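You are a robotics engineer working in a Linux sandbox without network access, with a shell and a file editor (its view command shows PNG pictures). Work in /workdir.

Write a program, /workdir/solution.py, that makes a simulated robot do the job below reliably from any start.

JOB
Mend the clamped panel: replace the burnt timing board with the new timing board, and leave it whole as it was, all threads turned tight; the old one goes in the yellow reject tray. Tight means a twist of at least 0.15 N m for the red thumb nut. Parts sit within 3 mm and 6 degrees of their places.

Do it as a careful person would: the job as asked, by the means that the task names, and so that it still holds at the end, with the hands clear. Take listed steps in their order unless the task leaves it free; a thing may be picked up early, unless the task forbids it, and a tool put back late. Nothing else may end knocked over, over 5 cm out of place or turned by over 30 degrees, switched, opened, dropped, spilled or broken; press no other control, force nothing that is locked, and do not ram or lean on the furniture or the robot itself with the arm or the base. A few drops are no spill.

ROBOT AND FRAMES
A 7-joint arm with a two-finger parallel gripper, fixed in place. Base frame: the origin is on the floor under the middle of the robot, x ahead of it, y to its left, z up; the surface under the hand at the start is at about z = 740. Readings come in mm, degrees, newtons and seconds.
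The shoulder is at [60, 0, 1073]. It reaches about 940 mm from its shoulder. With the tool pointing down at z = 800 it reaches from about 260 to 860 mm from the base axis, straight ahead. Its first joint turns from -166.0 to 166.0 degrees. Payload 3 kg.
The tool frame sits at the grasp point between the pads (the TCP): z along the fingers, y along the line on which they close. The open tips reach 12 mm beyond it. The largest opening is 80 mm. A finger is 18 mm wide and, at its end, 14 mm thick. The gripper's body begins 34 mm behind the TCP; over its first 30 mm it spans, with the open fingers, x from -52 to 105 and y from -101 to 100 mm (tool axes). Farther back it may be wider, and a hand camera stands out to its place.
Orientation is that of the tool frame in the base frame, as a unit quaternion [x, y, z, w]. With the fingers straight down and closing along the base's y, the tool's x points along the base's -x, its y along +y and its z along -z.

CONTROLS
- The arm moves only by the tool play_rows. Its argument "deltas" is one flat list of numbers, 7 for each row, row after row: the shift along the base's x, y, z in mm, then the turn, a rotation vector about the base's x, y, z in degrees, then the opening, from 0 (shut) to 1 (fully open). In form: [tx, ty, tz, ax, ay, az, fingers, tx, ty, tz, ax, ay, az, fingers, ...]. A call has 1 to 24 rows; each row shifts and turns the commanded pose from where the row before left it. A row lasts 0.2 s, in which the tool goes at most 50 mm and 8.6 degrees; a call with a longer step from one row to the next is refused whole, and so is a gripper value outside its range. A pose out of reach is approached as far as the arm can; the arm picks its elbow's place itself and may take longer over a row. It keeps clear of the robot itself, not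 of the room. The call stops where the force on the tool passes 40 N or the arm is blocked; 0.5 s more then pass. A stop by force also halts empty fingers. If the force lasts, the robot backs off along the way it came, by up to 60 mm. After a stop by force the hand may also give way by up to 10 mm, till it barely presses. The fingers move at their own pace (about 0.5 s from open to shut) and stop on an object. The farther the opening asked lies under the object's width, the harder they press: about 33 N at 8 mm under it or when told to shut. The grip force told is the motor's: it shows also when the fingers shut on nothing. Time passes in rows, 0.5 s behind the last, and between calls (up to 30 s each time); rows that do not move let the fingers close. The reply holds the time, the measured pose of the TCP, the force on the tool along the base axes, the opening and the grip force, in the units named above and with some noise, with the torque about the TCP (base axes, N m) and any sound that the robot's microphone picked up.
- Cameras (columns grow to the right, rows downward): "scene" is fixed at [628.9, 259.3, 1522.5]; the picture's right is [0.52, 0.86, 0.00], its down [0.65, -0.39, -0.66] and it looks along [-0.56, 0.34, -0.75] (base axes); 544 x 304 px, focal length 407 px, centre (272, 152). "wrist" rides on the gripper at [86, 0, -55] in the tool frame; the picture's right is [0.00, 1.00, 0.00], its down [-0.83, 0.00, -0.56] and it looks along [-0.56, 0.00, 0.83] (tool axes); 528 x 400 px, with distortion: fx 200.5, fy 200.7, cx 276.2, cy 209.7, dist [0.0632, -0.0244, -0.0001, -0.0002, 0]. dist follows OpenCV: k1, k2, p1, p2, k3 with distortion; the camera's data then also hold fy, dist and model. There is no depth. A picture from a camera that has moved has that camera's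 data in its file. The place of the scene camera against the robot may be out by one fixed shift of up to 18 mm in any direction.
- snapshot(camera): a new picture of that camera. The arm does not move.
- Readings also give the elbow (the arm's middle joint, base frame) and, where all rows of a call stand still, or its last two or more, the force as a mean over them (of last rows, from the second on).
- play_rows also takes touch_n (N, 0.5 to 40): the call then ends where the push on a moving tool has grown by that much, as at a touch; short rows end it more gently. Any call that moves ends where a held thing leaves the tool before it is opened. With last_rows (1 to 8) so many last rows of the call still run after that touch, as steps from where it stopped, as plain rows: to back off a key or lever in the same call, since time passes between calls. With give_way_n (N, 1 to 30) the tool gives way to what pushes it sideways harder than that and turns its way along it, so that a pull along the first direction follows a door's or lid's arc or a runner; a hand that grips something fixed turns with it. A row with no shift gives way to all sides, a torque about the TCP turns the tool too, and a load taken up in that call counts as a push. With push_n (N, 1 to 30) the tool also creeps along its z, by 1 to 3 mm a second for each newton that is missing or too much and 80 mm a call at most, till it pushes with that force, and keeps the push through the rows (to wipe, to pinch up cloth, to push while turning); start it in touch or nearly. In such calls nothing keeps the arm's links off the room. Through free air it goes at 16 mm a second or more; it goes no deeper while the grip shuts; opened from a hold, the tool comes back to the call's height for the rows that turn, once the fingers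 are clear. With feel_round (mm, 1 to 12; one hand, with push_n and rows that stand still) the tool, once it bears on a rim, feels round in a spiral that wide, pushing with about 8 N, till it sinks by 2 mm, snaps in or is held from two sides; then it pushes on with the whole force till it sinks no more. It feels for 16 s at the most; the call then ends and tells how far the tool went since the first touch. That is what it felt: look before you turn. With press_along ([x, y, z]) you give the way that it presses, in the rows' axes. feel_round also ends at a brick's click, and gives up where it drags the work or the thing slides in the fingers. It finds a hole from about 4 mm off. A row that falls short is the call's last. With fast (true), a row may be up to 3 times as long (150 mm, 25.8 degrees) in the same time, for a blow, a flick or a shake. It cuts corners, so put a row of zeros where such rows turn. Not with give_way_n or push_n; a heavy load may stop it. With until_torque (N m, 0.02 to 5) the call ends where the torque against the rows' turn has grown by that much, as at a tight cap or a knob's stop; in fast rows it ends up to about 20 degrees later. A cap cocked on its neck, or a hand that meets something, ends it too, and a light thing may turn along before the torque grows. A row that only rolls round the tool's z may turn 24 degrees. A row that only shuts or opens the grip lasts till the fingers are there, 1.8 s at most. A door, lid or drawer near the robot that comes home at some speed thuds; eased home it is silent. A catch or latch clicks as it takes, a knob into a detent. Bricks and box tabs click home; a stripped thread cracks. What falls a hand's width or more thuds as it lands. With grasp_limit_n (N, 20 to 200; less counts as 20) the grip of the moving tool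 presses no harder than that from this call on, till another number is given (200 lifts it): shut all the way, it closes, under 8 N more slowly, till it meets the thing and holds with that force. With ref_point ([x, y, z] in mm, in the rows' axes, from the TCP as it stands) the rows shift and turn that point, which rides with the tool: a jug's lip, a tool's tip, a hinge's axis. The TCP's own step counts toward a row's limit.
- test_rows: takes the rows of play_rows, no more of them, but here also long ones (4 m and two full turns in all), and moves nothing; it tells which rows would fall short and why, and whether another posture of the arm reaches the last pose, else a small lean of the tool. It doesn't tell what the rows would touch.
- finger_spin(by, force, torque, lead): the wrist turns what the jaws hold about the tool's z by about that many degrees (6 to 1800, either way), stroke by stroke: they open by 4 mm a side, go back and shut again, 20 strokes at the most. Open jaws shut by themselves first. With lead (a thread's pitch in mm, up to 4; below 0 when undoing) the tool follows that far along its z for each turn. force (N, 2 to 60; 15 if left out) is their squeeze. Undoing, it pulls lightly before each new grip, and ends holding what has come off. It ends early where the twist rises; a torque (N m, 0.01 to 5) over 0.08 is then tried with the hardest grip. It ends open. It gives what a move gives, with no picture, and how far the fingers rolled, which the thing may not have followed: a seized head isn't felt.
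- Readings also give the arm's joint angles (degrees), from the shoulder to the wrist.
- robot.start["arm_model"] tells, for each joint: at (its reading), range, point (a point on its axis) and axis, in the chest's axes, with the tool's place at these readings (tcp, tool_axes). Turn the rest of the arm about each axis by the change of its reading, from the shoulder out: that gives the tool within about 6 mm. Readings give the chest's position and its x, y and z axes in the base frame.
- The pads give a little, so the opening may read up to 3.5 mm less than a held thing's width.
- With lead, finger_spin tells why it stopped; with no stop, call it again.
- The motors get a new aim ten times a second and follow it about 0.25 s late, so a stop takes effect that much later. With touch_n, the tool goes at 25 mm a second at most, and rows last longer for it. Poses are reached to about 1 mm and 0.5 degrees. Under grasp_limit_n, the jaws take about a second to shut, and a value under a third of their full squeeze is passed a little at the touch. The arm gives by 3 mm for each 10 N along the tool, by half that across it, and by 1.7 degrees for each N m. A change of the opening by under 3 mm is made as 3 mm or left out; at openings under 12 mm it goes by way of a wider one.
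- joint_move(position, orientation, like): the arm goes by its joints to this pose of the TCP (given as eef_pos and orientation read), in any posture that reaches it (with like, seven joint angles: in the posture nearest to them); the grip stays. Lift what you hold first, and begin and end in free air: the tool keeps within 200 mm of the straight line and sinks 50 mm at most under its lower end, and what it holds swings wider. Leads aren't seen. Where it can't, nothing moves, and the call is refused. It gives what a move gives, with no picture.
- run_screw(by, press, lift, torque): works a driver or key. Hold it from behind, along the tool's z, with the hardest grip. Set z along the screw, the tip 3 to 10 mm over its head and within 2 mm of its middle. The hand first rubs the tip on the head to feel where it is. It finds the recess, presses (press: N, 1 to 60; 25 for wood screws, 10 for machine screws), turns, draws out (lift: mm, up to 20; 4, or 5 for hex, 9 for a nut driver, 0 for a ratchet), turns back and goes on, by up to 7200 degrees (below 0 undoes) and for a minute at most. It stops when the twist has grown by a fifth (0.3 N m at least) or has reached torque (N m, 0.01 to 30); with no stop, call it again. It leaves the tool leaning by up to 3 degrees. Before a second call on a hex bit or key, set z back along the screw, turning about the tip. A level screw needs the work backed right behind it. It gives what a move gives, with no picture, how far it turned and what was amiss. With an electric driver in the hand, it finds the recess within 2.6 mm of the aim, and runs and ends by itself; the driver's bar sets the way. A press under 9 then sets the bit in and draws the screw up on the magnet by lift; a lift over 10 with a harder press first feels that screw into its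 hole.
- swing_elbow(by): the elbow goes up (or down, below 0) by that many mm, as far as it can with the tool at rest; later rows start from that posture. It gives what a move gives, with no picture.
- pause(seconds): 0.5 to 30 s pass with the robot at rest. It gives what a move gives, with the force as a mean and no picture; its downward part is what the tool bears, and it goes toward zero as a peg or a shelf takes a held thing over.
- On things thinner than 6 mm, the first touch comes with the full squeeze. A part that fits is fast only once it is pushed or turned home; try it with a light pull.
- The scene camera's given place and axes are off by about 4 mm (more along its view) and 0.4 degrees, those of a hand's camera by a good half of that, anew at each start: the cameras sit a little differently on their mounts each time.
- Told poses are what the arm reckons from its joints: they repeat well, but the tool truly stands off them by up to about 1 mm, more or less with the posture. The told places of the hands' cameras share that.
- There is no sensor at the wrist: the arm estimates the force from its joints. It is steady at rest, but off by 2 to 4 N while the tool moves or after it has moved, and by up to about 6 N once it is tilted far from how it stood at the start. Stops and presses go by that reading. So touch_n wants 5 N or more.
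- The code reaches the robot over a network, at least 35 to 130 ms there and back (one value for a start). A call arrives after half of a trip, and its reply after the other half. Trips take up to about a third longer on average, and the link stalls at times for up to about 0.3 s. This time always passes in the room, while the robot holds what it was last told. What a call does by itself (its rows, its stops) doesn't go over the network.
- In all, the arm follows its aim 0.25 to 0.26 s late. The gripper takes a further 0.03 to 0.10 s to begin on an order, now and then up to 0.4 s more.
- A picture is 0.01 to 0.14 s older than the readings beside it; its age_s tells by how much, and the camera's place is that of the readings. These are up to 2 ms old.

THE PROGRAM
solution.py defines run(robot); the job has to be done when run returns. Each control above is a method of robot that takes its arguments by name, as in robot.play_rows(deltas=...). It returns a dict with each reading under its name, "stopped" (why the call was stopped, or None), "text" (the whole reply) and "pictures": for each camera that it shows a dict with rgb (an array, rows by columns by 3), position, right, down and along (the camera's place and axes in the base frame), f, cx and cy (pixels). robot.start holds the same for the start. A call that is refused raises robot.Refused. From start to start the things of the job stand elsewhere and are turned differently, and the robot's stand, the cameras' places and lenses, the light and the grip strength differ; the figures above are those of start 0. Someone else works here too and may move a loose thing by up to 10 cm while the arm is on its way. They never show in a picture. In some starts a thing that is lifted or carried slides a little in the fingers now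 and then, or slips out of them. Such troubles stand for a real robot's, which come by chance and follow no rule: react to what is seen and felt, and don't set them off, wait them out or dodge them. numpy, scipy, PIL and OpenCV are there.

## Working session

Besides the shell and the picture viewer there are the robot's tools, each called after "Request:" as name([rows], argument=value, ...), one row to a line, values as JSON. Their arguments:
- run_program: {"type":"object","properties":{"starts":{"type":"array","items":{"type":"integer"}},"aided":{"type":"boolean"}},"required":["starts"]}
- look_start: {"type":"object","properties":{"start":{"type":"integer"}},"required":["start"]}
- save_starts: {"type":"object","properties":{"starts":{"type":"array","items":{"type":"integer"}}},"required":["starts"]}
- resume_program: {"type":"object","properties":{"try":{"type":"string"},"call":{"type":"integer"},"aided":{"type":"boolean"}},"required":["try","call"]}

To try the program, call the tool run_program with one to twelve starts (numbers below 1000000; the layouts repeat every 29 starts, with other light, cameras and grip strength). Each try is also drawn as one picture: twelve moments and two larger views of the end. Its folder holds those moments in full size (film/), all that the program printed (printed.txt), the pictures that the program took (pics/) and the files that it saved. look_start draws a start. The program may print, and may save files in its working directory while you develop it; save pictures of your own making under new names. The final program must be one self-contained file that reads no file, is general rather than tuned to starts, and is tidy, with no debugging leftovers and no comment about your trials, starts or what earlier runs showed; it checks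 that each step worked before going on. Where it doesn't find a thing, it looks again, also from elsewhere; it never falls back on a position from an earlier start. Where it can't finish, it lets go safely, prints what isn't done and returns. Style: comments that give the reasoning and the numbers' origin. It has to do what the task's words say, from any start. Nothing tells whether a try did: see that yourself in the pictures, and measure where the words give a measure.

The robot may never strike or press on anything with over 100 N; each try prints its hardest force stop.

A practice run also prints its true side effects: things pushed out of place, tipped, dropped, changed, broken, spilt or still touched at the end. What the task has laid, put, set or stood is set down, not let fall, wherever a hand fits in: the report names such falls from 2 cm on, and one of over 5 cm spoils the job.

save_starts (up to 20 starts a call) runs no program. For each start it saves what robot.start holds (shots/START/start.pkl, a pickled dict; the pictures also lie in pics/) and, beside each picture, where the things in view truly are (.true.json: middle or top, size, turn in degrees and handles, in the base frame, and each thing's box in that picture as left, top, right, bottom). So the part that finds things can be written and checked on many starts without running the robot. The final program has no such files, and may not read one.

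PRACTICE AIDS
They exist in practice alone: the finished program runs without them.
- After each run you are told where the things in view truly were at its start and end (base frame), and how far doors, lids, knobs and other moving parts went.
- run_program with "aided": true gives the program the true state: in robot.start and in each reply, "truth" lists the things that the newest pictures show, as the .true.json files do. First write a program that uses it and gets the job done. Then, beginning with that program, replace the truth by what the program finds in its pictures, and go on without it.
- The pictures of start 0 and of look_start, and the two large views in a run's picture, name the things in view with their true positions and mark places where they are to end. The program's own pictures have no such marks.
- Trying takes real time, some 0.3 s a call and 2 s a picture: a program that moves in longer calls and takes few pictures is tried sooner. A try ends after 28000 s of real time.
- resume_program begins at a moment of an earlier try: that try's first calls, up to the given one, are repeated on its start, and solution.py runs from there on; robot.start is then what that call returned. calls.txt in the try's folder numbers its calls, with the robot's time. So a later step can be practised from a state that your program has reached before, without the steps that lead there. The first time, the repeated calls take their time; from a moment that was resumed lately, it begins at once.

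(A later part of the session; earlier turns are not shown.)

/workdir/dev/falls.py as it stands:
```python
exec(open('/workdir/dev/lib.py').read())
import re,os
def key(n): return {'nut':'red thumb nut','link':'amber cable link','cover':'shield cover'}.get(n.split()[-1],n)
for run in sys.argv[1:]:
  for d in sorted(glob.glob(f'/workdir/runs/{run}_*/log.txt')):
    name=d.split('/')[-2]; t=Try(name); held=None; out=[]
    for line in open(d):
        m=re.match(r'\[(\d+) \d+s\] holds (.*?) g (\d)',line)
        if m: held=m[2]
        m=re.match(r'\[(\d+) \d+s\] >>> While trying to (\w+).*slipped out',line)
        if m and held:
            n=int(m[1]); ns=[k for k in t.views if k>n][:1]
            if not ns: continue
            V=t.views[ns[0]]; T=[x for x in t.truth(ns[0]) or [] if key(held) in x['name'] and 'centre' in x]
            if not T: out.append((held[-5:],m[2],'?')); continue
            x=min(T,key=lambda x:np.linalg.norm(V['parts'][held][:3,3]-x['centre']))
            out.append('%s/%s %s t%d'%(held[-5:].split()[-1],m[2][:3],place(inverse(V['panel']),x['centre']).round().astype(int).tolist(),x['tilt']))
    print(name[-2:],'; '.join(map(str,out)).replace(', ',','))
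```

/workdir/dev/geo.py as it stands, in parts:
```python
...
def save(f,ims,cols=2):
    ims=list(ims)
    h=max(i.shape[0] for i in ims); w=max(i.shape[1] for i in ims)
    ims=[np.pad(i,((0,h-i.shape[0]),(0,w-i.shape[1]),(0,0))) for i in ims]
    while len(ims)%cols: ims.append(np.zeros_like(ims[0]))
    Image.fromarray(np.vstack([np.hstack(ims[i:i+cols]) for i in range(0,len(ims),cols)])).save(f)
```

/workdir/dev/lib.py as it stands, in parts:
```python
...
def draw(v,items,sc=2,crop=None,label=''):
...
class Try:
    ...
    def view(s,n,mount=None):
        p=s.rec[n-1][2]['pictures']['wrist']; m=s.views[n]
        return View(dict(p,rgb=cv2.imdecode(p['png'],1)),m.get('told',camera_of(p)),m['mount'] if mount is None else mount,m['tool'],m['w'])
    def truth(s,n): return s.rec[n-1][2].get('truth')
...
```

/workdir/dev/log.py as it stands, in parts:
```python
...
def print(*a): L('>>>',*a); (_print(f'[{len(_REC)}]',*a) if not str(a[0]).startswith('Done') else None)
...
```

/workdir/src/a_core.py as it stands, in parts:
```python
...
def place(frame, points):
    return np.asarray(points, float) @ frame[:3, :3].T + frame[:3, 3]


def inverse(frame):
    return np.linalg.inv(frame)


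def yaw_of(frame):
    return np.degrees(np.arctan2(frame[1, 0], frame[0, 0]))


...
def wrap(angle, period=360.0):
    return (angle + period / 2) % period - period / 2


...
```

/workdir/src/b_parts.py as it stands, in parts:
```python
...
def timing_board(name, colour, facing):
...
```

Request:
run_program(starts=[87,88,89,91,93,95,97,99,101,103], aided=true)

```text
start 87: the program ran to its end; ended at 1118 s after 763 calls; force stops 0; side effects: none; picture: runs/038_start87/film.png
truly, at the start (base frame, mm): new timing board middle [318.0, 466.0, 761.0], turned -12.0 degrees; shield cover middle [80.0, 591.0, 789.0], turned 0.0 degrees; red thumb nut middle [33.0, 613.0, 797.0], turned 0.0 degrees; red thumb nut middle [127.0, 613.0, 797.0], turned 0.0 degrees; yellow reject tray top [320.0, 633.0, 744.0], turned -180.0 degrees; small brown carton left bottom flap middle [530.0, 443.0, 748.0], turned to 0.0 degrees (shut 90.0, open 0.0); small brown carton front bottom flap middle [565.0, 439.0, 742.0], turned to 0.0 degrees (shut 90.0, open 0.0); board rest middle [318.0, 466.0, 749.0], turned -12.0 degrees; small brown carton left wall middle [530.0, 523.0, 748.0], turned to 2.0 degrees (shut 90.0, open 0.0); small brown carton middle [565.0, 523.0, 742.0], turned 0.0 degrees; small brown carton back bottom flap middle [715.0, 439.0, 751.0], turned to 0.0 degrees (shut 90.0, open 0.0); small brown carton left top flap middle [530.0, 603.0, 748.0], turned to 0.0 degrees (shut 90.0, open 0.0)
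truly, at the end (base frame, mm): new timing board middle [80.0, 603.0, 775.0], turned 0.0 degrees; shield cover middle [6.0, 455.0, 755.0], turned 0.0 degrees; amber cable link middle [50.0, 573.0, 780.0], turned 0.0 degrees; amber cable link middle [110.0, 573.0, 780.0], turned 0.0 degrees; red thumb nut middle [-20.0, 386.0, 747.0], turned -45.0 degrees; red thumb nut middle [41.0, 386.0, 747.0], turned -8.0 degrees; clear lens middle [-138.0, 668.0, 755.0], turned -180.0 degrees; clear lens middle [-138.0, 713.0, 755.0], turned -180.0 degrees; timing board leaflet middle [155.0, 863.0, 873.0], turned 2.0 degrees; yellow reject tray middle [323.0, 634.0, 751.0], turned 0.0 degrees; push rivet middle [-138.0, 758.0, 751.0], turned -180.0 degrees; board rest middle [318.0, 466.0, 749.0], turned -12.0 degrees; corner guide middle [-138.0, 803.0, 760.0], turned 0.0 degrees; push rivet middle [-182.0, 758.0, 751.0], turned -180.0 degrees; pink parts mat middle [-182.0, 758.0, 745.0], turned 0.0 degrees; diffuser post middle [-182.0, 803.0, 760.0], turned -180.0 degrees
truly, parts that move: small brown carton left bottom flap turns from 90 (shut) to 0 (open) degrees: 0 at the start, 0 to 0 on the way, 0 at the end; small brown carton front bottom flap turns from 90 (shut) to 0 (open) degrees: 0 at the start, 0 to 0 on the way, 0 at the end; small brown carton left wall turns from 90 (shut) to 0 (open) degrees: 2 at the start, 2 to 2 on the way, 2 at the end; small brown carton back bottom flap turns from 90 (shut) to 0 (open) degrees: 0 at the start, 0 to 0 on the way, 0 at the end; small brown carton left top flap turns from 90 (shut) to 0 (open) degrees: 0 at the start, 0 to 0 on the way, 0 at the end; small brown carton front top flap turns from 90 (shut) to 0 (open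) degrees: 0 at the start, 0 to 0 on the way, 0 at the end
[229] While trying to reject 0: it slipped out of the fingers.
[318] While trying to reject 1: it slipped out of the fingers.
[412] While trying to reject 2: it slipped out of the fingers.
[502] While trying to reject 3: it slipped out of the fingers.
[539] While trying to fit 0: it slipped out of the fingers.
[589] While trying to fit 1: it slipped out of the fingers.
[647] While trying to fit 2: it slipped out of the fingers.
[696] While trying to fit 3: it slipped out of the fingers.
end

start 88: the program ran to its end; ended at 1069 s after 722 calls; force stops 0; side effects: none; picture: runs/038_start88/film.png
truly, at the start (base frame, mm): new timing board middle [563.0, 180.0, 761.0], turned -70.0 degrees; shield cover middle [439.0, 468.0, 789.0], turned -45.0 degrees; red thumb nut middle [421.0, 516.0, 797.0], turned -45.0 degrees; red thumb nut middle [488.0, 450.0, 797.0], turned -45.0 degrees; yellow reject tray top [639.0, 327.0, 744.0], turned 135.0 degrees
truly, at the end (base frame, mm): new timing board middle [447.0, 475.0, 775.0], turned -45.0 degrees; shield cover middle [290.0, 424.0, 755.0], turned -45.0 degrees; amber cable link middle [405.0, 476.0, 780.0], turned -45.0 degrees; amber cable link middle [448.0, 433.0, 780.0], turned -45.0 degrees; red thumb nut middle [224.0, 395.0, 747.0], turned -88.0 degrees; red thumb nut middle [266.0, 352.0, 747.0], turned -87.0 degrees; burnt timing board middle [641.0, 322.0, 747.0], turned 44.0 degrees; yellow reject tray top [643.0, 324.0, 744.0], turned 135.0 degrees; timing board leaflet middle [697.0, 566.0, 873.0], turned -46.0 degrees; yellow reject tray middle [643.0, 324.0, 751.0], turned -45.0 degrees; clear lens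 middle [339.0, 676.0, 755.0], turned 135.0 degrees; clear lens middle [371.0, 708.0, 755.0], turned 135.0 degrees; push rivet middle [403.0, 740.0, 751.0], turned 135.0 degrees; clear lens middle [308.0, 707.0, 755.0], turned 135.0 degrees; board rest middle [563.0, 180.0, 749.0], turned -70.0 degrees; clear lens middle [340.0, 739.0, 755.0], turned 135.0 degrees
truly, parts that move: small brown carton left bottom flap turns from 90 (shut) to 0 (open) degrees: 0 at the start, 0 to 0 on the way, 0 at the end; small brown carton left wall turns from 90 (shut) to 0 (open) degrees: 2 at the start, 2 to 2 on the way, 2 at the end; small brown carton left top flap turns from 90 (shut) to 0 (open) degrees: 0 at the start, 0 to 0 on the way, 0 at the end; small brown carton front bottom flap turns from 90 (shut) to 0 (open) degrees: 0 at the start, 0 to 0 on the way, 0 at the end; small brown carton front top flap turns from 90 (shut) to 0 (open) degrees: 0 at the start, 0 to 0 on the way, 0 at the end; small brown carton back bottom flap turns from 90 (shut) to 0 (open) degrees: 0 at the start, 0 to 0 on the way, 0 at the end
[232] While trying to reject 0: it slipped out of the fingers.
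[308] While trying to reject 1: it slipped out of the fingers.
[383] While trying to reject 2: it slipped out of the fingers.
[459] While trying to reject 3: it slipped out of the fingers.
[496] While trying to fit 0: it slipped out of the fingers.
[545] While trying to fit 1: it slipped out of the fingers.
[593] While trying to fit 2: it slipped out of the fingers.
[642] While trying to fit 3: it slipped out of the fingers.
end

start 89: the program ran to its end; ended at 719 s after 506 calls; force stops 0; side effects: none; picture: runs/038_start89/film.png
truly, at the start (base frame, mm): new timing board middle [647.0, 212.0, 761.0], turned -13.0 degrees; shield cover middle [546.0, 503.0, 789.0], turned -45.0 degrees; amber cable link middle [554.0, 469.0, 780.0], turned -45.0 degrees; red thumb nut middle [528.0, 552.0, 797.0], turned -45.0 degrees; red thumb nut middle [594.0, 485.0, 797.0], turned -45.0 degrees; yellow reject tray top [745.0, 363.0, 744.0], turned 135.0 degrees; small brown carton left bottom flap middle [759.0, 80.0, 748.0], turned to 0.0 degrees (shut 90.0, open 0.0); board rest middle [647.0, 212.0, 749.0], turned -13.0 degrees; small brown carton front bottom flap middle [781.0, 52.0, 742.0], turned to 0.0 degrees (shut 90.0, open 0.0)
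truly, at the end (base frame, mm): new timing board middle [647.0, 212.0, 761.0], turned -13.0 degrees; shield cover middle [396.0, 459.0, 755.0], turned -45.0 degrees; amber cable link middle [486.0, 361.0, 744.0], turned -45.0 degrees; amber cable link middle [457.0, 390.0, 744.0], turned -46.0 degrees; red thumb nut middle [330.0, 430.0, 747.0], turned -87.0 degrees; red thumb nut middle [371.0, 388.0, 747.0], turned -94.0 degrees; burnt timing board middle [575.0, 496.0, 783.0], turned -77.0 degrees; yellow reject tray top [742.0, 367.0, 744.0], turned 136.0 degrees; timing board leaflet middle [800.0, 599.0, 873.0], turned -49.0 degrees; yellow reject tray middle [742.0, 367.0, 751.0], turned -44.0 degrees; clear lens middle [445.0, 711.0, 755.0], turned 135.0 degrees; clear lens middle [477.0, 743.0, 755.0], turned 135.0 degrees; push rivet middle [509.0, 775.0, 751.0], turned 135.0 degrees; corner guide middle [541.0, 807.0, 760.0], turned -45.0 degrees; board rest middle [647.0, 212.0, 749.0], turned -13.0 degrees; clear lens middle [414.0, 742.0, 755.0], turned 135.0 degrees
truly, parts that move: small brown carton left bottom flap turns from 90 (shut) to 0 (open) degrees: 0 at the start, 0 to 0 on the way, 0 at the end; small brown carton front bottom flap turns from 90 (shut) to 0 (open) degrees: 0 at the start, 0 to 0 on the way, 0 at the end; small brown carton left wall turns from 90 (shut) to 0 (open) degrees: 2 at the start, 2 to 2 on the way, 2 at the end; small brown carton left top flap turns from 90 (shut) to 0 (open) degrees: 0 at the start, 0 to 0 on the way, 0 at the end; small brown carton front top flap turns from 90 (shut) to 0 (open) degrees: 0 at the start, 0 to 0 on the way, 0 at the end
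[229] While trying to reject 0: it slipped out of the fingers.
[324] While trying to reject 1: it slipped out of the fingers.
[394] While trying to reject 2: it slipped out of the fingers.
[491] While trying to reject 3: it slipped out of the fingers.
[506] Stopped: the burnt timing board wasn't found. Not done: reject 3; fit 0; undo fit 0; fit 1; undo fit 1; fit 2; undo fit 2; fit 3; plug in the left cable link; plug in the right cable link.
end

start 91: the program ran to its end; ended at 1331 s after 880 calls; force stops 0; side effects: none; picture: runs/038_start91/film.png
truly, at the start (base frame, mm): new timing board middle [175.0, 417.0, 761.0], turned -18.0 degrees; shield cover middle [30.0, 591.0, 789.0], turned 0.0 degrees; amber cable link middle [0.0, 573.0, 780.0], turned 0.0 degrees; amber cable link middle [60.0, 573.0, 780.0], turned 0.0 degrees; red thumb nut middle [-17.0, 613.0, 797.0], turned 0.0 degrees; red thumb nut middle [77.0, 613.0, 797.0], turned 0.0 degrees; yellow reject tray top [270.0, 633.0, 744.0], turned 180.0 degrees; clear lens middle [-232.0, 668.0, 755.0], turned 180.0 degrees; clear lens middle [-188.0, 668.0, 755.0], turned 180.0 degrees; clear lens middle [-276.0, 668.0, 755.0], turned 180.0 degrees; clear lens middle [-232.0, 713.0, 755.0], turned 180.0 degrees; clear lens middle [-188.0, 713.0, 755.0], turned 180.0 degrees; clear lens middle [-276.0, 713.0, 755.0], turned 180.0 degrees; push rivet middle [-232.0, 758.0, 751.0], turned 180.0 degrees; push rivet middle [-188.0, 758.0, 751.0], turned 180.0 degrees; push rivet middle [-276.0, 758.0, 751.0], turned 180.0 degrees
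truly, at the end (base frame, mm): new timing board middle [30.0, 603.0, 775.0], turned 0.0 degrees; shield cover middle [-44.0, 454.0, 755.0], turned 0.0 degrees; amber cable link middle [0.0, 573.0, 780.0], turned 0.0 degrees; amber cable link middle [60.0, 573.0, 780.0], turned 0.0 degrees; red thumb nut middle [-70.0, 388.0, 747.0], turned -44.0 degrees; red thumb nut middle [-10.0, 386.0, 747.0], turned -36.0 degrees; burnt timing board middle [272.0, 636.0, 747.0], turned 89.0 degrees; clear lens middle [-188.0, 668.0, 755.0], turned 180.0 degrees; board rest middle [175.0, 417.0, 749.0], turned -18.0 degrees; clear lens middle [-188.0, 713.0, 755.0], turned 180.0 degrees; clear lens middle [-232.0, 668.0, 755.0], turned 180.0 degrees; yellow reject tray middle [271.0, 634.0, 751.0], turned 0.0 degrees; timing board leaflet middle [122.0, 874.0, 873.0], turned -13.0 degrees; push rivet middle [-188.0, 758.0, 751.0], turned 180.0 degrees; clear lens middle [-232.0, 713.0, 755.0], turned 180.0 degrees; corner guide middle [-188.0, 803.0, 760.0], turned 0.0 degrees
truly, parts that move: small brown carton left bottom flap turns from 90 (shut) to 0 (open) degrees: 0 at the start, 0 to 0 on the way, 0 at the end; small brown carton left wall turns from 90 (shut) to 0 (open) degrees: 2 at the start, 2 to 2 on the way, 2 at the end; small brown carton left top flap turns from 90 (shut) to 0 (open) degrees: 0 at the start, 0 to 0 on the way, 0 at the end; small brown carton front bottom flap turns from 90 (shut) to 0 (open) degrees: 0 at the start, 0 to 0 on the way, 0 at the end; small brown carton front top flap turns from 90 (shut) to 0 (open) degrees: 0 at the start, 0 to 0 on the way, 0 at the end
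[230] While trying to reject 0: it slipped out of the fingers.
[264] While trying to reject 0: the burnt board doesn't go into the tray.
[267] While trying to reject 0: it slipped out of the fingers.
[363] While trying to reject 1: it slipped out of the fingers.
[435] While trying to reject 2: it slipped out of the fingers.
[530] While trying to reject 3: it slipped out of the fingers.
[569] While trying to fit 0: it slipped out of the fingers.
[584] While trying to fit 0: it slipped out of the fingers.
[644] While trying to fit 1: it slipped out of the fingers.
[692] While trying to fit 2: it slipped out of the fingers.
[751] While trying to fit 2: the new timing board has slid in the fingers.
[767] While trying to fit 2: it slipped out of the fingers.
[818] While trying to fit 3: it slipped out of the fingers.
end

start 93: the program ran to its end; ended at 885 s after 592 calls; force stops 1, the hardest at 40 N; side effects: none; picture: runs/038_start93/film.png
truly, at the start (base frame, mm): new timing board middle [330.0, 550.0, 761.0], turned -6.0 degrees; shield cover middle [80.0, 691.0, 789.0], turned 0.0 degrees; amber cable link middle [50.0, 673.0, 780.0], turned 0.0 degrees; amber cable link middle [110.0, 673.0, 780.0], turned 0.0 degrees; red thumb nut middle [33.0, 713.0, 797.0], turned 0.0 degrees; red thumb nut middle [127.0, 713.0, 797.0], turned 0.0 degrees; yellow reject tray top [320.0, 733.0, 744.0], turned 180.0 degrees; clear lens middle [-138.0, 768.0, 755.0], turned 180.0 degrees; clear lens middle [-182.0, 768.0, 755.0], turned 180.0 degrees
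truly, at the end (base frame, mm): new timing board middle [330.0, 550.0, 761.0], turned -6.0 degrees; shield cover middle [6.0, 554.0, 755.0], turned 0.0 degrees; amber cable link middle [138.0, 548.0, 744.0], turned 0.0 degrees; amber cable link middle [99.0, 549.0, 744.0], turned 0.0 degrees; red thumb nut middle [-20.0, 488.0, 747.0], turned -43.0 degrees; red thumb nut middle [40.0, 487.0, 747.0], turned -46.0 degrees; burnt timing board middle [157.0, 687.0, 776.0], turned 0.0 degrees; yellow reject tray top [320.0, 733.0, 744.0], turned 180.0 degrees; yellow reject tray middle [320.0, 733.0, 751.0], turned 0.0 degrees; board rest middle [330.0, 550.0, 749.0], turned -6.0 degrees; timing board leaflet middle [195.0, 975.0, 873.0], turned -5.0 degrees; small brown carton left top flap middle [530.0, 703.0, 748.0], turned to 0.0 degrees (shut 90.0, open 0.0); clear lens middle [-138.0, 768.0, 755.0], turned 180.0 degrees; small brown carton left wall middle [530.0, 623.0, 748.0], turned to 2.0 degrees (shut 90.0, open 0.0); timing board box middle [515.0, 808.0, 754.0], turned 3.0 degrees; clear lens middle [-138.0, 813.0, 755.0], turned 180.0 degrees
truly, parts that move: small brown carton left bottom flap turns from 90 (shut) to 0 (open) degrees: 0 at the start, 0 to 0 on the way, 0 at the end; small brown carton left wall turns from 90 (shut) to 0 (open) degrees: 2 at the start, 2 to 2 on the way, 2 at the end; small brown carton left top flap turns from 90 (shut) to 0 (open) degrees: 0 at the start, 0 to 0 on the way, 0 at the end; small brown carton front top flap turns from 90 (shut) to 0 (open) degrees: 0 at the start, 0 to 0 on the way, 0 at the end; small brown carton front bottom flap turns from 90 (shut) to 0 (open) degrees: 0 at the start, 0 to 0 on the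 way, 0 at the end
[232] While trying to reject 0: it slipped out of the fingers.
[326] While trying to reject 1: it slipped out of the fingers.
[417] While trying to undo reject 1: the burnt timing board doesn't go in.
[485] While trying to reject 2: it slipped out of the fingers.
[502] While trying to reject 2: the fingers came down on something.
[520] While trying to reject 2: the fingers came down on something.
[537] While trying to reject 2: the fingers came down on something.
[554] While trying to reject 2: the fingers came down on something.
[572] While trying to reject 2: the fingers came down on something.
[590] While trying to reject 2: the fingers came down on something.
[592] Stopped: it went wrong seven times. Not done: reject 2; undo reject 2; reject 3; fit 0; undo fit 0; fit 1; undo fit 1; fit 2; undo fit 2; fit 3; plug in the left cable link; plug in the right cable link.
end

start 95: the program ran to its end; ended at 1253 s after 868 calls; force stops 0; side effects: none; picture: runs/038_start95/film.png
truly, at the start (base frame, mm): new timing board middle [298.0, 551.0, 761.0], turned 2.0 degrees; shield cover middle [30.0, 641.0, 789.0], turned 0.0 degrees; red thumb nut middle [-17.0, 663.0, 797.0], turned 0.0 degrees; red thumb nut middle [77.0, 663.0, 797.0], turned 0.0 degrees; yellow reject tray top [270.0, 683.0, 744.0], turned -180.0 degrees; clear lens middle [-188.0, 718.0, 755.0], turned -180.0 degrees
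truly, at the end (base frame, mm): new timing board middle [31.0, 652.0, 775.0], turned 0.0 degrees; shield cover middle [-44.0, 505.0, 755.0], turned 0.0 degrees; amber cable link middle [0.0, 623.0, 780.0], turned 0.0 degrees; amber cable link middle [60.0, 623.0, 780.0], turned 0.0 degrees; red thumb nut middle [-69.0, 438.0, 747.0], turned -33.0 degrees; red thumb nut middle [-9.0, 436.0, 747.0], turned -46.0 degrees; burnt timing board middle [275.0, 683.0, 747.0], turned 90.0 degrees; yellow reject tray top [271.0, 684.0, 744.0], turned -179.0 degrees; yellow reject tray middle [271.0, 684.0, 751.0], turned 1.0 degrees; timing board leaflet middle [124.0, 941.0, 873.0], turned 13.0 degrees; clear lens middle [-188.0, 718.0, 755.0], turned -180.0 degrees; clear lens middle [-188.0, 763.0, 755.0], turned -180.0 degrees; board rest middle [299.0, 551.0, 749.0], turned 2.0 degrees; push rivet middle [-188.0, 808.0, 751.0], turned -180.0 degrees; clear lens middle [-232.0, 718.0, 755.0], turned -180.0 degrees; clear lens middle [-232.0, 763.0, 755.0], turned -180.0 degrees
truly, parts that move: small brown carton left bottom flap turns from 90 (shut) to 0 (open) degrees: 0 at the start, 0 to 0 on the way, 0 at the end; small brown carton left wall turns from 90 (shut) to 0 (open) degrees: 2 at the start, 2 to 2 on the way, 2 at the end; small brown carton left top flap turns from 90 (shut) to 0 (open) degrees: 0 at the start, 0 to 0 on the way, 0 at the end; small brown carton front bottom flap turns from 90 (shut) to 0 (open) degrees: 0 at the start, 0 to 0 on the way, 0 at the end; small brown carton front top flap turns from 90 (shut) to 0 (open) degrees: 0 at the start, 0 to 0 on the way, 0 at the end; small brown carton back wall turns from 90 (shut) to 0 (open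) degrees: 178 at the start, 178 to 178 on the way, 178 at the end
[236] While trying to reject 0: it slipped out of the fingers.
[287] While trying to reject 0: the burnt board doesn't go into the tray.
[323] While trying to reject 0: it slipped out of the fingers.
[435] While trying to reject 1: it slipped out of the fingers.
[498] While trying to reject 2: it slipped out of the fingers.
[557] While trying to reject 3: it slipped out of the fingers.
[594] While trying to fit 0: it slipped out of the fingers.
[654] While trying to fit 1: it slipped out of the fingers.
[723] While trying to fit 2: it slipped out of the fingers.
[788] While trying to fit 3: it slipped out of the fingers.
end

start 97: the program ran to its end; ended at 402 s after 245 calls; force stops 0; side effects: none; picture: runs/038_start97/film.png
truly, at the start (base frame, mm): new timing board middle [339.0, 569.0, 761.0], turned -14.0 degrees; shield cover middle [130.0, 691.0, 789.0], turned 0.0 degrees; red thumb nut middle [83.0, 713.0, 797.0], turned 0.0 degrees; red thumb nut middle [177.0, 713.0, 797.0], turned 0.0 degrees; yellow reject tray top [370.0, 733.0, 744.0], turned -180.0 degrees; clear lens middle [-176.0, 768.0, 755.0], turned -180.0 degrees; clear lens middle [-132.0, 768.0, 755.0], turned -180.0 degrees; clear lens middle [-88.0, 768.0, 755.0], turned -180.0 degrees; clear lens middle [-176.0, 813.0, 755.0], turned -180.0 degrees; clear lens middle [-132.0, 813.0, 755.0], turned -180.0 degrees; clear lens middle [-88.0, 813.0, 755.0], turned -180.0 degrees; push rivet middle [-176.0, 858.0, 751.0], turned -180.0 degrees; push rivet middle [-132.0, 858.0, 751.0], turned -180.0 degrees
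truly, at the end (base frame, mm): new timing board middle [339.0, 569.0, 761.0], turned -14.0 degrees; shield cover middle [56.0, 555.0, 755.0], turned 0.0 degrees; amber cable link middle [189.0, 548.0, 744.0], turned 0.0 degrees; amber cable link middle [145.0, 517.0, 744.0], turned -11.0 degrees; red thumb nut middle [31.0, 486.0, 747.0], turned -41.0 degrees; red thumb nut middle [91.0, 487.0, 747.0], turned -38.0 degrees; burnt timing board middle [186.0, 703.0, 785.0], turned -2.0 degrees; yellow reject tray top [370.0, 733.0, 744.0], turned -180.0 degrees; board rest middle [339.0, 569.0, 749.0], turned -14.0 degrees; yellow reject tray middle [370.0, 733.0, 751.0], turned 0.0 degrees; timing board leaflet middle [248.0, 991.0, 873.0], turned 10.0 degrees; clear lens middle [-88.0, 768.0, 755.0], turned -180.0 degrees
truly, parts that move: small brown carton left wall turns from 90 (shut) to 0 (open) degrees: 2 at the start, 2 to 2 on the way, 2 at the end; small brown carton left top flap turns from 90 (shut) to 0 (open) degrees: 0 at the start, 0 to 0 on the way, 0 at the end; small brown carton left bottom flap turns from 90 (shut) to 0 (open) degrees: 0 at the start, 0 to 0 on the way, 0 at the end; small brown carton front bottom flap turns from 90 (shut) to 0 (open) degrees: 0 at the start, 0 to 0 on the way, 0 at the end; small brown carton front top flap turns from 90 (shut) to 0 (open) degrees: 0 at the start, 0 to 0 on the way, 0 at the end
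[234] While trying to reject 0: it slipped out of the fingers.
[245] Stopped: the burnt timing board wasn't found. Not done: reject 0; undo reject 0; reject 1; undo reject 1; reject 2; undo reject 2; reject 3; fit 0; undo fit 0; fit 1; undo fit 1; fit 2; undo fit 2; fit 3; plug in the left cable link; plug in the right cable link.
end

start 99: the program ran to its end; ended at 1175 s after 837 calls; force stops 0; side effects: none; picture: runs/038_start99/film.png
truly, at the start (base frame, mm): new timing board middle [250.0, 462.0, 761.0], turned -9.0 degrees; shield cover middle [80.0, 641.0, 789.0], turned 0.0 degrees; amber cable link middle [50.0, 623.0, 780.0], turned 0.0 degrees; amber cable link middle [110.0, 623.0, 780.0], turned 0.0 degrees; red thumb nut middle [33.0, 663.0, 797.0], turned 0.0 degrees; red thumb nut middle [127.0, 663.0, 797.0], turned 0.0 degrees; yellow reject tray top [320.0, 683.0, 744.0], turned -180.0 degrees; board rest middle [250.0, 462.0, 749.0], turned -9.0 degrees; yellow reject tray middle [320.0, 683.0, 751.0], turned 0.0 degrees
truly, at the end (base frame, mm): new timing board middle [80.0, 653.0, 775.0], turned -1.0 degrees; shield cover middle [6.0, 504.0, 755.0], turned 0.0 degrees; amber cable link middle [50.0, 623.0, 780.0], turned -1.0 degrees; amber cable link middle [110.0, 623.0, 780.0], turned 0.0 degrees; red thumb nut middle [-20.0, 437.0, 747.0], turned -41.0 degrees; red thumb nut middle [40.0, 437.0, 747.0], turned -30.0 degrees; burnt timing board middle [320.0, 685.0, 747.0], turned 90.0 degrees; yellow reject tray top [320.0, 683.0, 744.0], turned -180.0 degrees; clear lens middle [-138.0, 718.0, 755.0], turned -180.0 degrees; clear lens middle [-138.0, 763.0, 755.0], turned -180.0 degrees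; board rest middle [250.0, 462.0, 749.0], turned -9.0 degrees; yellow reject tray middle [320.0, 683.0, 751.0], turned 0.0 degrees; timing board leaflet middle [225.0, 893.0, 873.0], turned -2.0 degrees; push rivet middle [-138.0, 808.0, 751.0], turned -180.0 degrees; corner guide middle [-138.0, 853.0, 760.0], turned 0.0 degrees; push rivet middle [-182.0, 808.0, 751.0], turned -180.0 degrees
truly, parts that move: small brown carton left bottom flap turns from 90 (shut) to 0 (open) degrees: 0 at the start, 0 to 0 on the way, 0 at the end; small brown carton left wall turns from 90 (shut) to 0 (open) degrees: 2 at the start, 2 to 2 on the way, 2 at the end; small brown carton left top flap turns from 90 (shut) to 0 (open) degrees: 0 at the start, 0 to 0 on the way, 0 at the end; small brown carton front bottom flap turns from 90 (shut) to 0 (open) degrees: 0 at the start, 0 to 0 on the way, 0 at the end; small brown carton front top flap turns from 90 (shut) to 0 (open) degrees: 0 at the start, 0 to 0 on the way, 0 at the end
[229] While trying to reject 0: it slipped out of the fingers.
[320] While trying to reject 1: it slipped out of the fingers.
[409] While trying to reject 2: it slipped out of the fingers.
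[487] While trying to reject 3: it slipped out of the fingers.
[525] While trying to fit 0: it slipped out of the fingers.
[542] While trying to fit 0: the new timing board has slid in the fingers.
[593] While trying to fit 1: it slipped out of the fingers.
[612] While trying to fit 1: the new board has to be laid down and taken squarely.
[662] While trying to fit 2: it slipped out of the fingers.
[675] While trying to fit 2: the fingers shut at 0 mm.
[693] While trying to fit 2: the new board has to be laid down and taken squarely.
[743] While trying to fit 3: it slipped out of the fingers.
end

start 101: the program ran to its end; ended at 432 s after 271 calls; force stops 0; side effects: tc burnt is still touched; picture: runs/038_start101/film.png
truly, at the start (base frame, mm): new timing board middle [452.0, 547.0, 761.0], turned -12.0 degrees; shield cover middle [180.0, 641.0, 789.0], turned 0.0 degrees; red thumb nut middle [133.0, 663.0, 797.0], turned 0.0 degrees; red thumb nut middle [227.0, 663.0, 797.0], turned 0.0 degrees; yellow reject tray top [420.0, 683.0, 744.0], turned -180.0 degrees; board rest middle [452.0, 547.0, 749.0], turned -12.0 degrees; yellow reject tray middle [420.0, 683.0, 751.0], turned 0.0 degrees
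truly, at the end (base frame, mm): new timing board middle [452.0, 547.0, 761.0], turned -12.0 degrees; shield cover middle [107.0, 504.0, 755.0], turned 0.0 degrees; amber cable link middle [239.0, 500.0, 744.0], turned 0.0 degrees; amber cable link middle [200.0, 498.0, 744.0], turned 0.0 degrees; red thumb nut middle [81.0, 437.0, 747.0], turned -56.0 degrees; red thumb nut middle [142.0, 437.0, 747.0], turned -37.0 degrees; burnt timing board middle [323.0, 728.0, 1021.0], turned -175.0 degrees; yellow reject tray top [422.0, 683.0, 744.0], turned -180.0 degrees; timing board leaflet middle [263.0, 909.0, 873.0], turned 5.0 degrees; yellow reject tray middle [422.0, 683.0, 751.0], turned 0.0 degrees; board rest middle [452.0, 547.0, 749.0], turned -12.0 degrees; timing board box middle [615.0, 758.0, 754.0], turned 3.0 degrees; small brown carton left top flap middle [630.0, 653.0, 748.0], turned to 0.0 degrees (shut 90.0, open 0.0); fuse box middle [650.0, 848.0, 751.0], turned -4.0 degrees; small brown carton left wall middle [630.0, 573.0, 748.0], turned to 2.0 degrees (shut 90.0, open 0.0)
truly, parts that move: small brown carton left bottom flap turns from 90 (shut) to 0 (open) degrees: 0 at the start, 0 to 0 on the way, 0 at the end; small brown carton left wall turns from 90 (shut) to 0 (open) degrees: 2 at the start, 2 to 2 on the way, 2 at the end; small brown carton left top flap turns from 90 (shut) to 0 (open) degrees: 0 at the start, 0 to 0 on the way, 0 at the end; small brown carton front bottom flap turns from 90 (shut) to 0 (open) degrees: 0 at the start, 0 to 0 on the way, 0 at the end; small brown carton front top flap turns from 90 (shut) to 0 (open) degrees: 0 at the start, 0 to 0 on the way, 0 at the end
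[233] While trying to reject 0: it slipped out of the fingers.
[271] Stopped: the burnt timing board wasn't found. Not done: reject 0; undo reject 0; reject 1; undo reject 1; reject 2; undo reject 2; reject 3; fit 0; undo fit 0; fit 1; undo fit 1; fit 2; undo fit 2; fit 3; plug in the left cable link; plug in the right cable link.
end

start 103: the program ran to its end; ended at 1146 s after 757 calls; force stops 1, the hardest at 40 N; side effects: none; picture: runs/038_start103/film.png
truly, at the start (base frame, mm): new timing board middle [159.0, 538.0, 761.0], turned -10.0 degrees; shield cover middle [30.0, 691.0, 789.0], turned 0.0 degrees; red thumb nut middle [-17.0, 713.0, 797.0], turned 0.0 degrees; red thumb nut middle [77.0, 713.0, 797.0], turned 0.0 degrees; yellow reject tray top [270.0, 733.0, 744.0], turned -180.0 degrees; board rest middle [159.0, 538.0, 749.0], turned -10.0 degrees; yellow reject tray middle [270.0, 733.0, 751.0], turned 0.0 degrees; clear lens middle [-188.0, 768.0, 755.0], turned -180.0 degrees; clear lens middle [-232.0, 768.0, 755.0], turned -180.0 degrees; clear lens middle [-188.0, 813.0, 755.0], turned -180.0 degrees
truly, at the end (base frame, mm): new timing board middle [31.0, 703.0, 775.0], turned 0.0 degrees; shield cover middle [-44.0, 553.0, 755.0], turned -1.0 degrees; amber cable link middle [0.0, 673.0, 781.0], turned 0.0 degrees; amber cable link middle [60.0, 673.0, 780.0], turned 0.0 degrees; red thumb nut middle [-68.0, 486.0, 747.0], turned -46.0 degrees; red thumb nut middle [-9.0, 487.0, 747.0], turned -37.0 degrees; burnt timing board middle [272.0, 735.0, 747.0], turned -90.0 degrees; yellow reject tray top [272.0, 733.0, 744.0], turned -180.0 degrees; board rest middle [160.0, 538.0, 749.0],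 turned -10.0 degrees; clear lens middle [-188.0, 768.0, 755.0], turned -180.0 degrees; clear lens middle [-188.0, 813.0, 755.0], turned -180.0 degrees; yellow reject tray middle [272.0, 733.0, 751.0], turned 0.0 degrees; clear lens middle [-232.0, 768.0, 755.0], turned -180.0 degrees; push rivet middle [-188.0, 858.0, 751.0], turned -180.0 degrees; timing board leaflet middle [150.0, 973.0, 873.0], turned -6.0 degrees; clear lens middle [-232.0, 813.0, 755.0], turned -180.0 degrees
truly, parts that move: small brown carton left bottom flap turns from 90 (shut) to 0 (open) degrees: 0 at the start, 0 to 0 on the way, 0 at the end; small brown carton left wall turns from 90 (shut) to 0 (open) degrees: 2 at the start, 2 to 2 on the way, 2 at the end; small brown carton left top flap turns from 90 (shut) to 0 (open) degrees: 0 at the start, 0 to 0 on the way, 0 at the end; small brown carton front bottom flap turns from 90 (shut) to 0 (open) degrees: 0 at the start, 0 to 0 on the way, 0 at the end; small brown carton front top flap turns from 90 (shut) to 0 (open) degrees: 0 at the start, 0 to 0 on the way, 0 at the end; small brown carton back bottom flap turns from 90 (shut) to 0 (open) degrees: 0 at the start, 0 to 0 on the way, 0 at the end
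[232] While trying to reject 0: it slipped out of the fingers.
[299] While trying to reject 1: it slipped out of the fingers.
[392] While trying to reject 2: it slipped out of the fingers.
[471] While trying to reject 3: it slipped out of the fingers.
[487] While trying to reject 3: it slipped out of the fingers.
[523] While trying to fit 0: it slipped out of the fingers.
[575] While trying to fit 1: it slipped out of the fingers.
[593] While trying to fit 1: the new board has to be laid down and taken squarely.
[643] While trying to fit 2: it slipped out of the fingers.
[694] While trying to fit 3: it slipped out of the fingers.
end
```

```bash
cd /workdir && python dev/falls.py 038 | sed 's/board\///g' | cut -c1-260; cat > dev/f6.py <<'E'
exec(open('/workdir/dev/lib.py').read())
# f6.py run:call ...  -> views with believed outline
b=timing_board('b','green',0); ims=[]
for a in sys.argv[2:]:
    r,n=a.split(':'); t=Try(sys.argv[1]+'_start'+r); n=[k for k in t.views if k>=int(n)][0]
    F=t.views[n]['parts']['burnt timing board']
    ims.append(draw(t.view(n),[(b.outlines[:1],F)],1,None,f'{r} {n}'))
    P=t.views[n]['panel']
    for x in t.truth(n):
        if 'burnt' in x['name']: print(r,n,place(inverse(P),x['centre']).round(),round(wrap(x['yaw']-yaw_of(P))),x['tilt'],x['foot_top_z'],'est',place(inverse(P)@F,(0,-10,2.5)).round(),(inverse(P)@F)[:3,2]); break
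save('pics/m.png',ims,3)
E
python dev/f6.py 038 89:493 89:497 97:236 97:240 93:488 93:498 101:235 101:248 101:255
```

```text
01 rej [216,2,18] t12
03 rej [220,3,18] t11; rej [116,3,23] t0; rej [94,-3,28] t9; rej [154,-1,24] t1; rej [155,-8,24] t1; fit [128,-176,21] t0; fit [84,-117,15] t31; fit [36,-101,18] t29; fit [31,-38,38] t12
87 rej [144,1,24] t1; rej [114,-3,23] t0; rej [204,3,20] t14; rej [151,1,24] t1; fit [76,-43,36] t16; fit [144,-129,12] t9; fit [80,-57,37] t5; fit [237,-146,21] t0
88 rej [235,6,16] t10; rej [95,-6,28] t9; rej [276,10,19] t13; rej [179,2,24] t2; fit [291,-137,21] t0; fit [290,-137,21] t0; fit [180,-91,16] t14; fit [291,-137,21] t0
89 rej [248,7,16] t10; rej [0,-9,35] t0; rej [246,6,16] t10; rej [27,-5,43] t60
91 rej [275,16,21] t14; rej [195,-67,22] t38; rej [253,6,17] t10; rej [276,8,20] t14; rej [139,-2,24] t1; fit [145,-196,21] t0; fit [24,-94,22] t26; fit [144,-206,21] t0; fit [40,-70,33] t26; fit [13,-24,35] t12; fit [148,-198,21] t0
93 rej [178,1,23] t2; rej [156,-1,23] t1; rej [77,-26,35] t28
95 rej [157,48,24] t1; rej [238,25,6] t0; rej [224,69,16] t11; rej [226,69,16] t11; rej [177,49,24] t1; fit [245,-104,20] t0; fit [147,-64,29] t14; fit [130,-55,25] t22; fit [266,-112,20] t0
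97 rej [56,-10,45] t73
99 rej [0,-10,35] t0; rej [119,-8,23] t0; rej [275,9,20] t14; rej [-1,-10,35] t0; fit [35,-49,39] t0; fit [77,-109,16] t35; fit [36,-50,39] t0; fit [22,-23,35] t12
89 494 [27. -5. 43.] -32 60 [760.0, 806.0] est [76. -6. 23.] [-0. -0.  1.]
89 498 [27. -5. 43.] -32 60 [760.0, 806.0] est [29.  2. 14.] [-0.37 -0.67  0.64]
97 237 [ 56. -10.  45.] -2 73 [760.0, 809.0] est [96. -5. 23.] [-0.  0.  1.]
97 241 [ 56. -10.  45.] -2 73 [760.0, 809.0] est [96. -5. 23.] [-0.  0.  1.]
93 488 [ 77. -26.  35.] 0 28 [760.0, 793.0] est [114.  -4.  23.] [-0.  0.  1.]
93 505 [ 77. -26.  35.] 0 28 [760.0, 793.0] est [ 76. -25.  36.] [ 0.04 -0.47  0.88]
101 236 [216.   2.  18.] -1 12 [744.0, 773.0] est [250.   4.   6.] [0. 0. 1.]
101 248 [216.   3.  19.] -1 12 [744.0, 773.0] est [215.   2.  17.] [0.22 0.01 0.98]
101 259 [242.  48.  87.] -91 0 [824.0, 830.0] est [241.  21.  12.] [-0.  0.  1.]
```

View /workdir/pics/m.png

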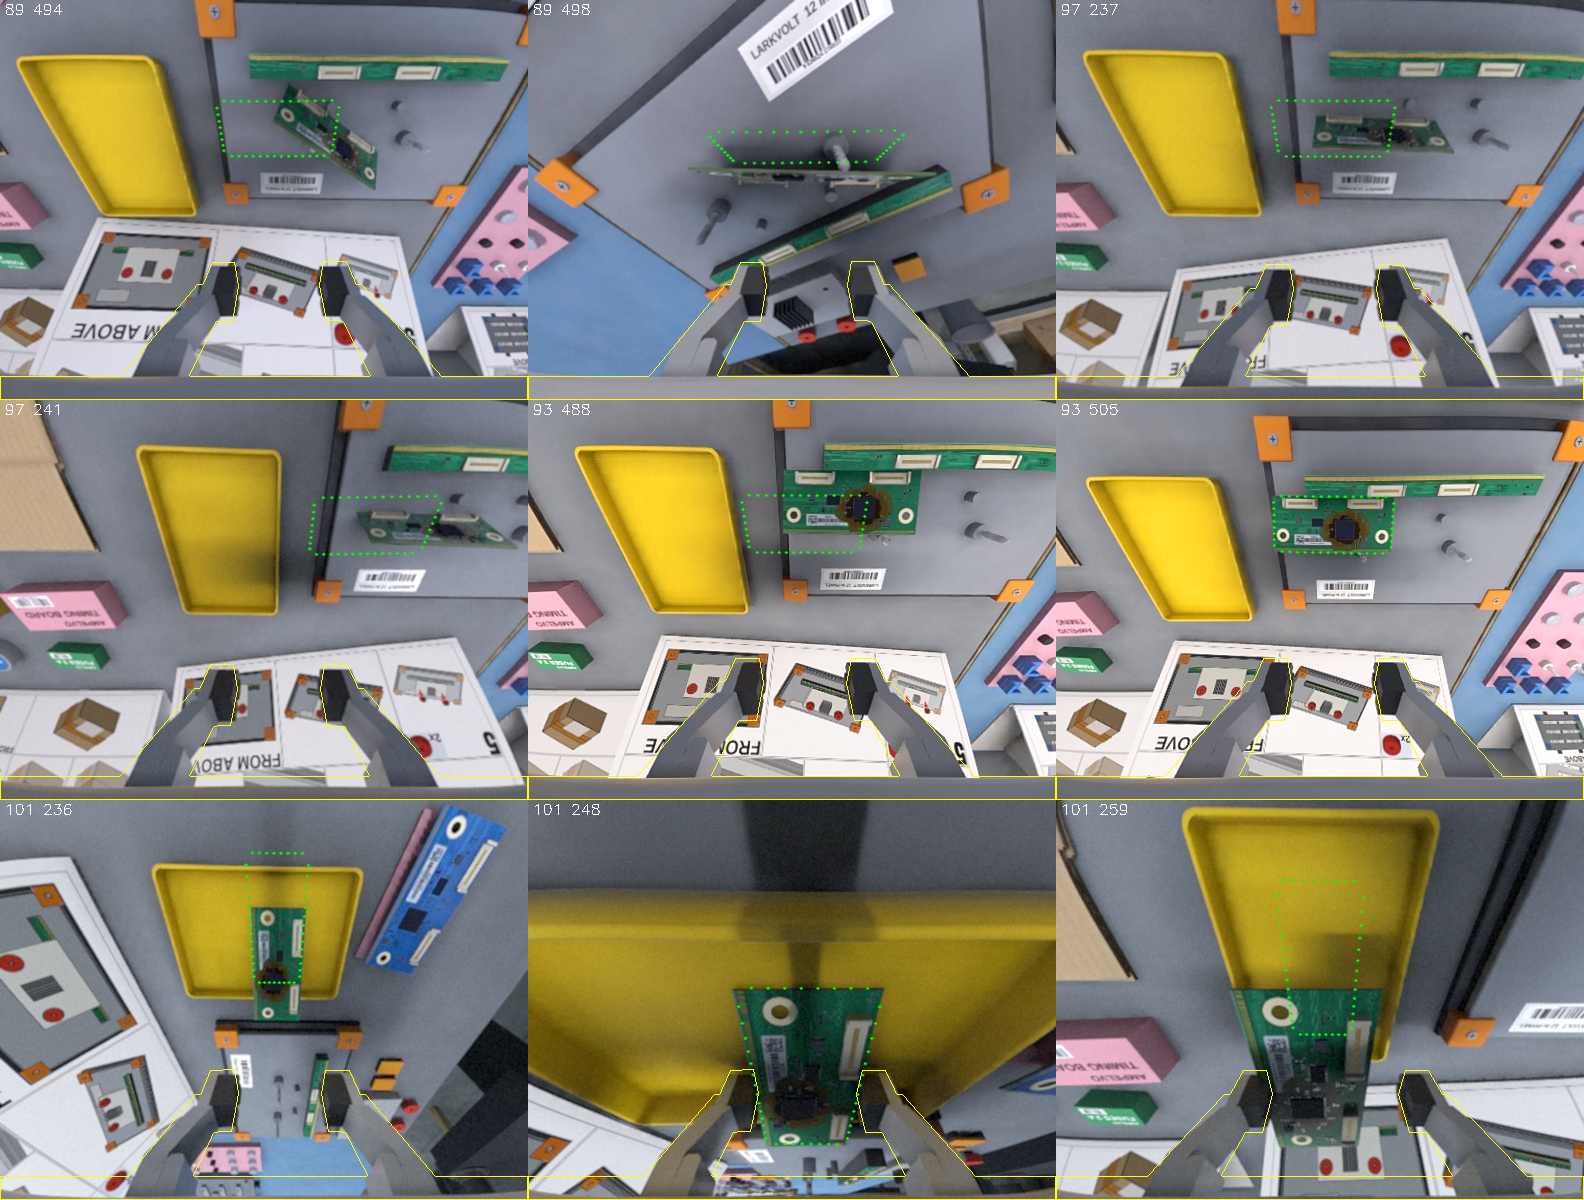

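```bash
cd /workdir && W=165 dev/lg 038_start101 "^\[24[5-9] " | grep -v settled | head -14; echo; W=165 dev/lg 038_start91 "^\[24[0-9] " | grep -v settled | head -24;  echo; W=165 dev/lg 038_start95 "^\[25[0-9] " | grep -v settled | head -16
```

```text
[246 390s] feel short -0.2 p [395.6 667.3 763.3] F [-1.0, 1.8, 1.6]
[248 395s] holds burnt timing board g 0 tilt 13 w 47.7 in [-0.1 -10.6 7. ] sight [-0.1 -10.6 7. 0.1 1.5] TRUE in hand [0.3 -0.5 4.2] yaw -1 tilt 12
[252 403s] hold check burnt timing board doubt 0.0 sight [-0.2 -11.2 7. -0. 1.7] TRUE in hand [0.3 -1.6 5.1] yaw -1 tilt 0
[255 408s] feel short 5.5 p [419.1 685.6 757.1] F [-1.1, 1.1, 2.7]
[269 428s] TRUTH [('board', [272.0, -118.0, 21.0], 0), ('cover', [-74.0, -158.0, 15.0], 3), (' link', [58.0, -164.0, 4.0], 0), (' link', [19.0, -165.0, 4.0], 0), ('b
[271 432s] >>> Stopped: the burnt timing board wasn't found. Not done: reject 0; undo reject 0; reject 1; undo reject 1; reject 2; undo reject 2; reject 3; fit 0; un

[244 405s] feel short -0.1 p [296.4 629.7 763.9] F [1.6, 0.2, 2.1]
[246 406s] holds burnt timing board g 0 tilt 13 w 48.7 in [-0.3 -9.9 8.4] sight [-0.3 -9.9 8.4 -0.4 0.3] TRUE in hand [0.6 0.7 5.3] yaw 0 tilt 12
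[250 414s] hold check burnt timing board doubt 0.0 sight [-0.3 -9.9 8.5 -0.4 0.4] TRUE in hand [0.1 -0.6 5.8] yaw 1 tilt 0
[252 418s] hold check burnt timing board doubt 0.0 sight [-0.3 -9.9 8.5 -0.4 0.4] TRUE in hand [-0.2 0.6 5.3] yaw 1 tilt 1
[254 422s] hold check burnt timing board doubt 0.0 sight [-0.2 -9.9 8.4 -0.4 0.3] TRUE in hand [-0.3 -0.3 5.4] yaw 1 tilt 0
[256 424s] hold check burnt timing board doubt 0.0 sight [-0.3 -9.9 8.5 -0.4 0.4] TRUE in hand [0.2 -0.4 5.4] yaw -0 tilt 0
[258 428s] hold check burnt timing board doubt 0.0 sight [-0.2 -9.9 8.5 -0.3 0.4] TRUE in hand [0.6 0.4 5. ] yaw 1 tilt 1
[264 436s] located reject tray [239.86 20.16 -0.01 -0.09 0.66] | est-true [-0.59 0.28 -0.45] true yaw 0.0 tilt 0
[264 436s] >>> While trying to reject 0: the burnt board doesn't go into the tray.
[266 441s] spots burnt timing board []
[267 444s] . {} p [253.8, 607.6, 827.7] F [0.9, 0.0, 0.6] Tz -0.05 w 0.0  14: the held thing left the tool;  
[267 444s] >>> While trying to reject 0: it slipped out of the fingers.
[273 458s] located burnt timing board [197.21 -56.24 26.37 -13.76 38.03] | est-true [-0.66 1.88 -0.01] true yaw -14.0 tilt 38
[275 464s] located reject tray [239.7 19.71 -0.07 -0.05 0.38] | est-true [-0.68 -0.15 -0.5 ] true yaw 0.0 tilt 0
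[277 470s] located burnt timing board [197.36 -56.62 26.38 -13.77 38.05] | est-true [-0.51 1.5 -0. ] true yaw -14.0 tilt 38
[280 476s] . {'touch_n': 9.0} p [248.6, 515.3, 786.1] F [1.1, 0.1, 2.5] Tz 0.06 w 36.9 [] OUT OF REACH
[281 478s] . {'touch_n': 9.0} p [249.9, 515.9, 768.7] F [0.1, 1.0, 2.0] Tz 0.12 w 36.9 [] OUT OF REACH
[282 478s] . {'touch_n': 9.0} p [249.5, 515.7, 766.6] F [0.6, 0.9, 2.1] Tz 0.14 w 36.9 [] OUT OF REACH
[283 481s] feel short -0.5 p [250.9 522.2 758.4] F [1.2, 0.0, 1.8]
[286 483s] holds burnt timing board g 2 touch tilt 37 w 31.0 in [25.8 -29.4 13.4] sight [25.8 -29.4 13.4 90.8 0.7] TRUE in hand [16. -29.8 10.4] yaw -88 tilt 38
[291 494s] hold check burnt timing board doubt 0.0 sight [25.2 -29.9 14.7 89.9 1.8] TRUE in hand [15.4 -29.7 11.2] yaw -90 tilt 3
[293 499s] feel short -0.1 p [253.7 603.9 757.6] F [0.4, 0.0, 2.8]
[298 507s] located burnt timing board [248.94 20.93 3.97 -90.3 0.29] | est-true [-0.41 0.17 -0.93] true yaw -90.0 tilt 0
[298 507s] >>> Done: reject 0

[251 394s] holds burnt timing board g 0 tilt 0 w 49.0 in [-0.3 -10. 7.9] sight [-0.3 -10. 7.9 -0.2 1.2] TRUE in hand [-0.4 0.5 5.8] yaw 0 tilt 1
[255 401s] hold check burnt timing board doubt 0.0 sight [-0.3 -9.9 8. -0.3 1.4] TRUE in hand [0.2 0.1 6.1] yaw 0 tilt 0
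[257 405s] hold check burnt timing board doubt 0.0 sight [-0.3 -9.9 7.9 -0.2 1.3] TRUE in hand [-0. -0.3 5.9] yaw 1 tilt 0
[259 409s] located reject tray [226.36 -4.02 -16.61 -90.11 1.37] | est-true [-12.99 -23.64 -15.61] true yaw 0.0 tilt 0
[262 416s] feel short 15.2 p [257.6 659.8 768. ] F [1.6, 1.0, 2.2]
[265 418s] hold check burnt timing board doubt 0.0 sight [-0.3 -10. 7.7 -0.2 4.1] TRUE in hand [-0.6 0.5 5. ] yaw 0 tilt 2
[267 422s] located reject tray [227.6 -4.35 -18.36 -90.21 1.67] | est-true [-11.7 -23.94 -17.35] true yaw 0.0 tilt 0
[270 430s] feel short 16.3 p [257. 659.4 768.9] F [0.6, 0.4, 0.0]
[273 432s] hold check burnt timing board doubt 0.0 sight [-0.4 -9.9 7.8 -0.2 7.3] TRUE in hand [0.4 0.3 5.7] yaw 0 tilt 3
[275 436s] located reject tray [226.83 -4.09 -18.42 -90.2 1.69] | est-true [-12.46 -23.68 -17.41] true yaw 0.0 tilt 0
[278 442s] feel short 16.6 p [257. 659.8 769.3] F [0.4, 1.6, 0.0]
[281 444s] hold check burnt timing board doubt 0.0 sight [-0.5 -10. 8. -0.2 8.7] TRUE in hand [-0. -0.3 5.7] yaw 0 tilt 1
[283 448s] located reject tray [227.63 -3.93 -18.36 -90.17 1.68] | est-true [-11.66 -23.53 -17.36] true yaw 0.0 tilt 0
[286 456s] feel short 17.0 p [256.3 659. 769.9] F [1.8, 2.0, -0.1]
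[287 456s] >>> While trying to reject 0: the burnt board doesn't go into the tray.
[289 460s] spots burnt timing board [[138.0, -170.0]]
```

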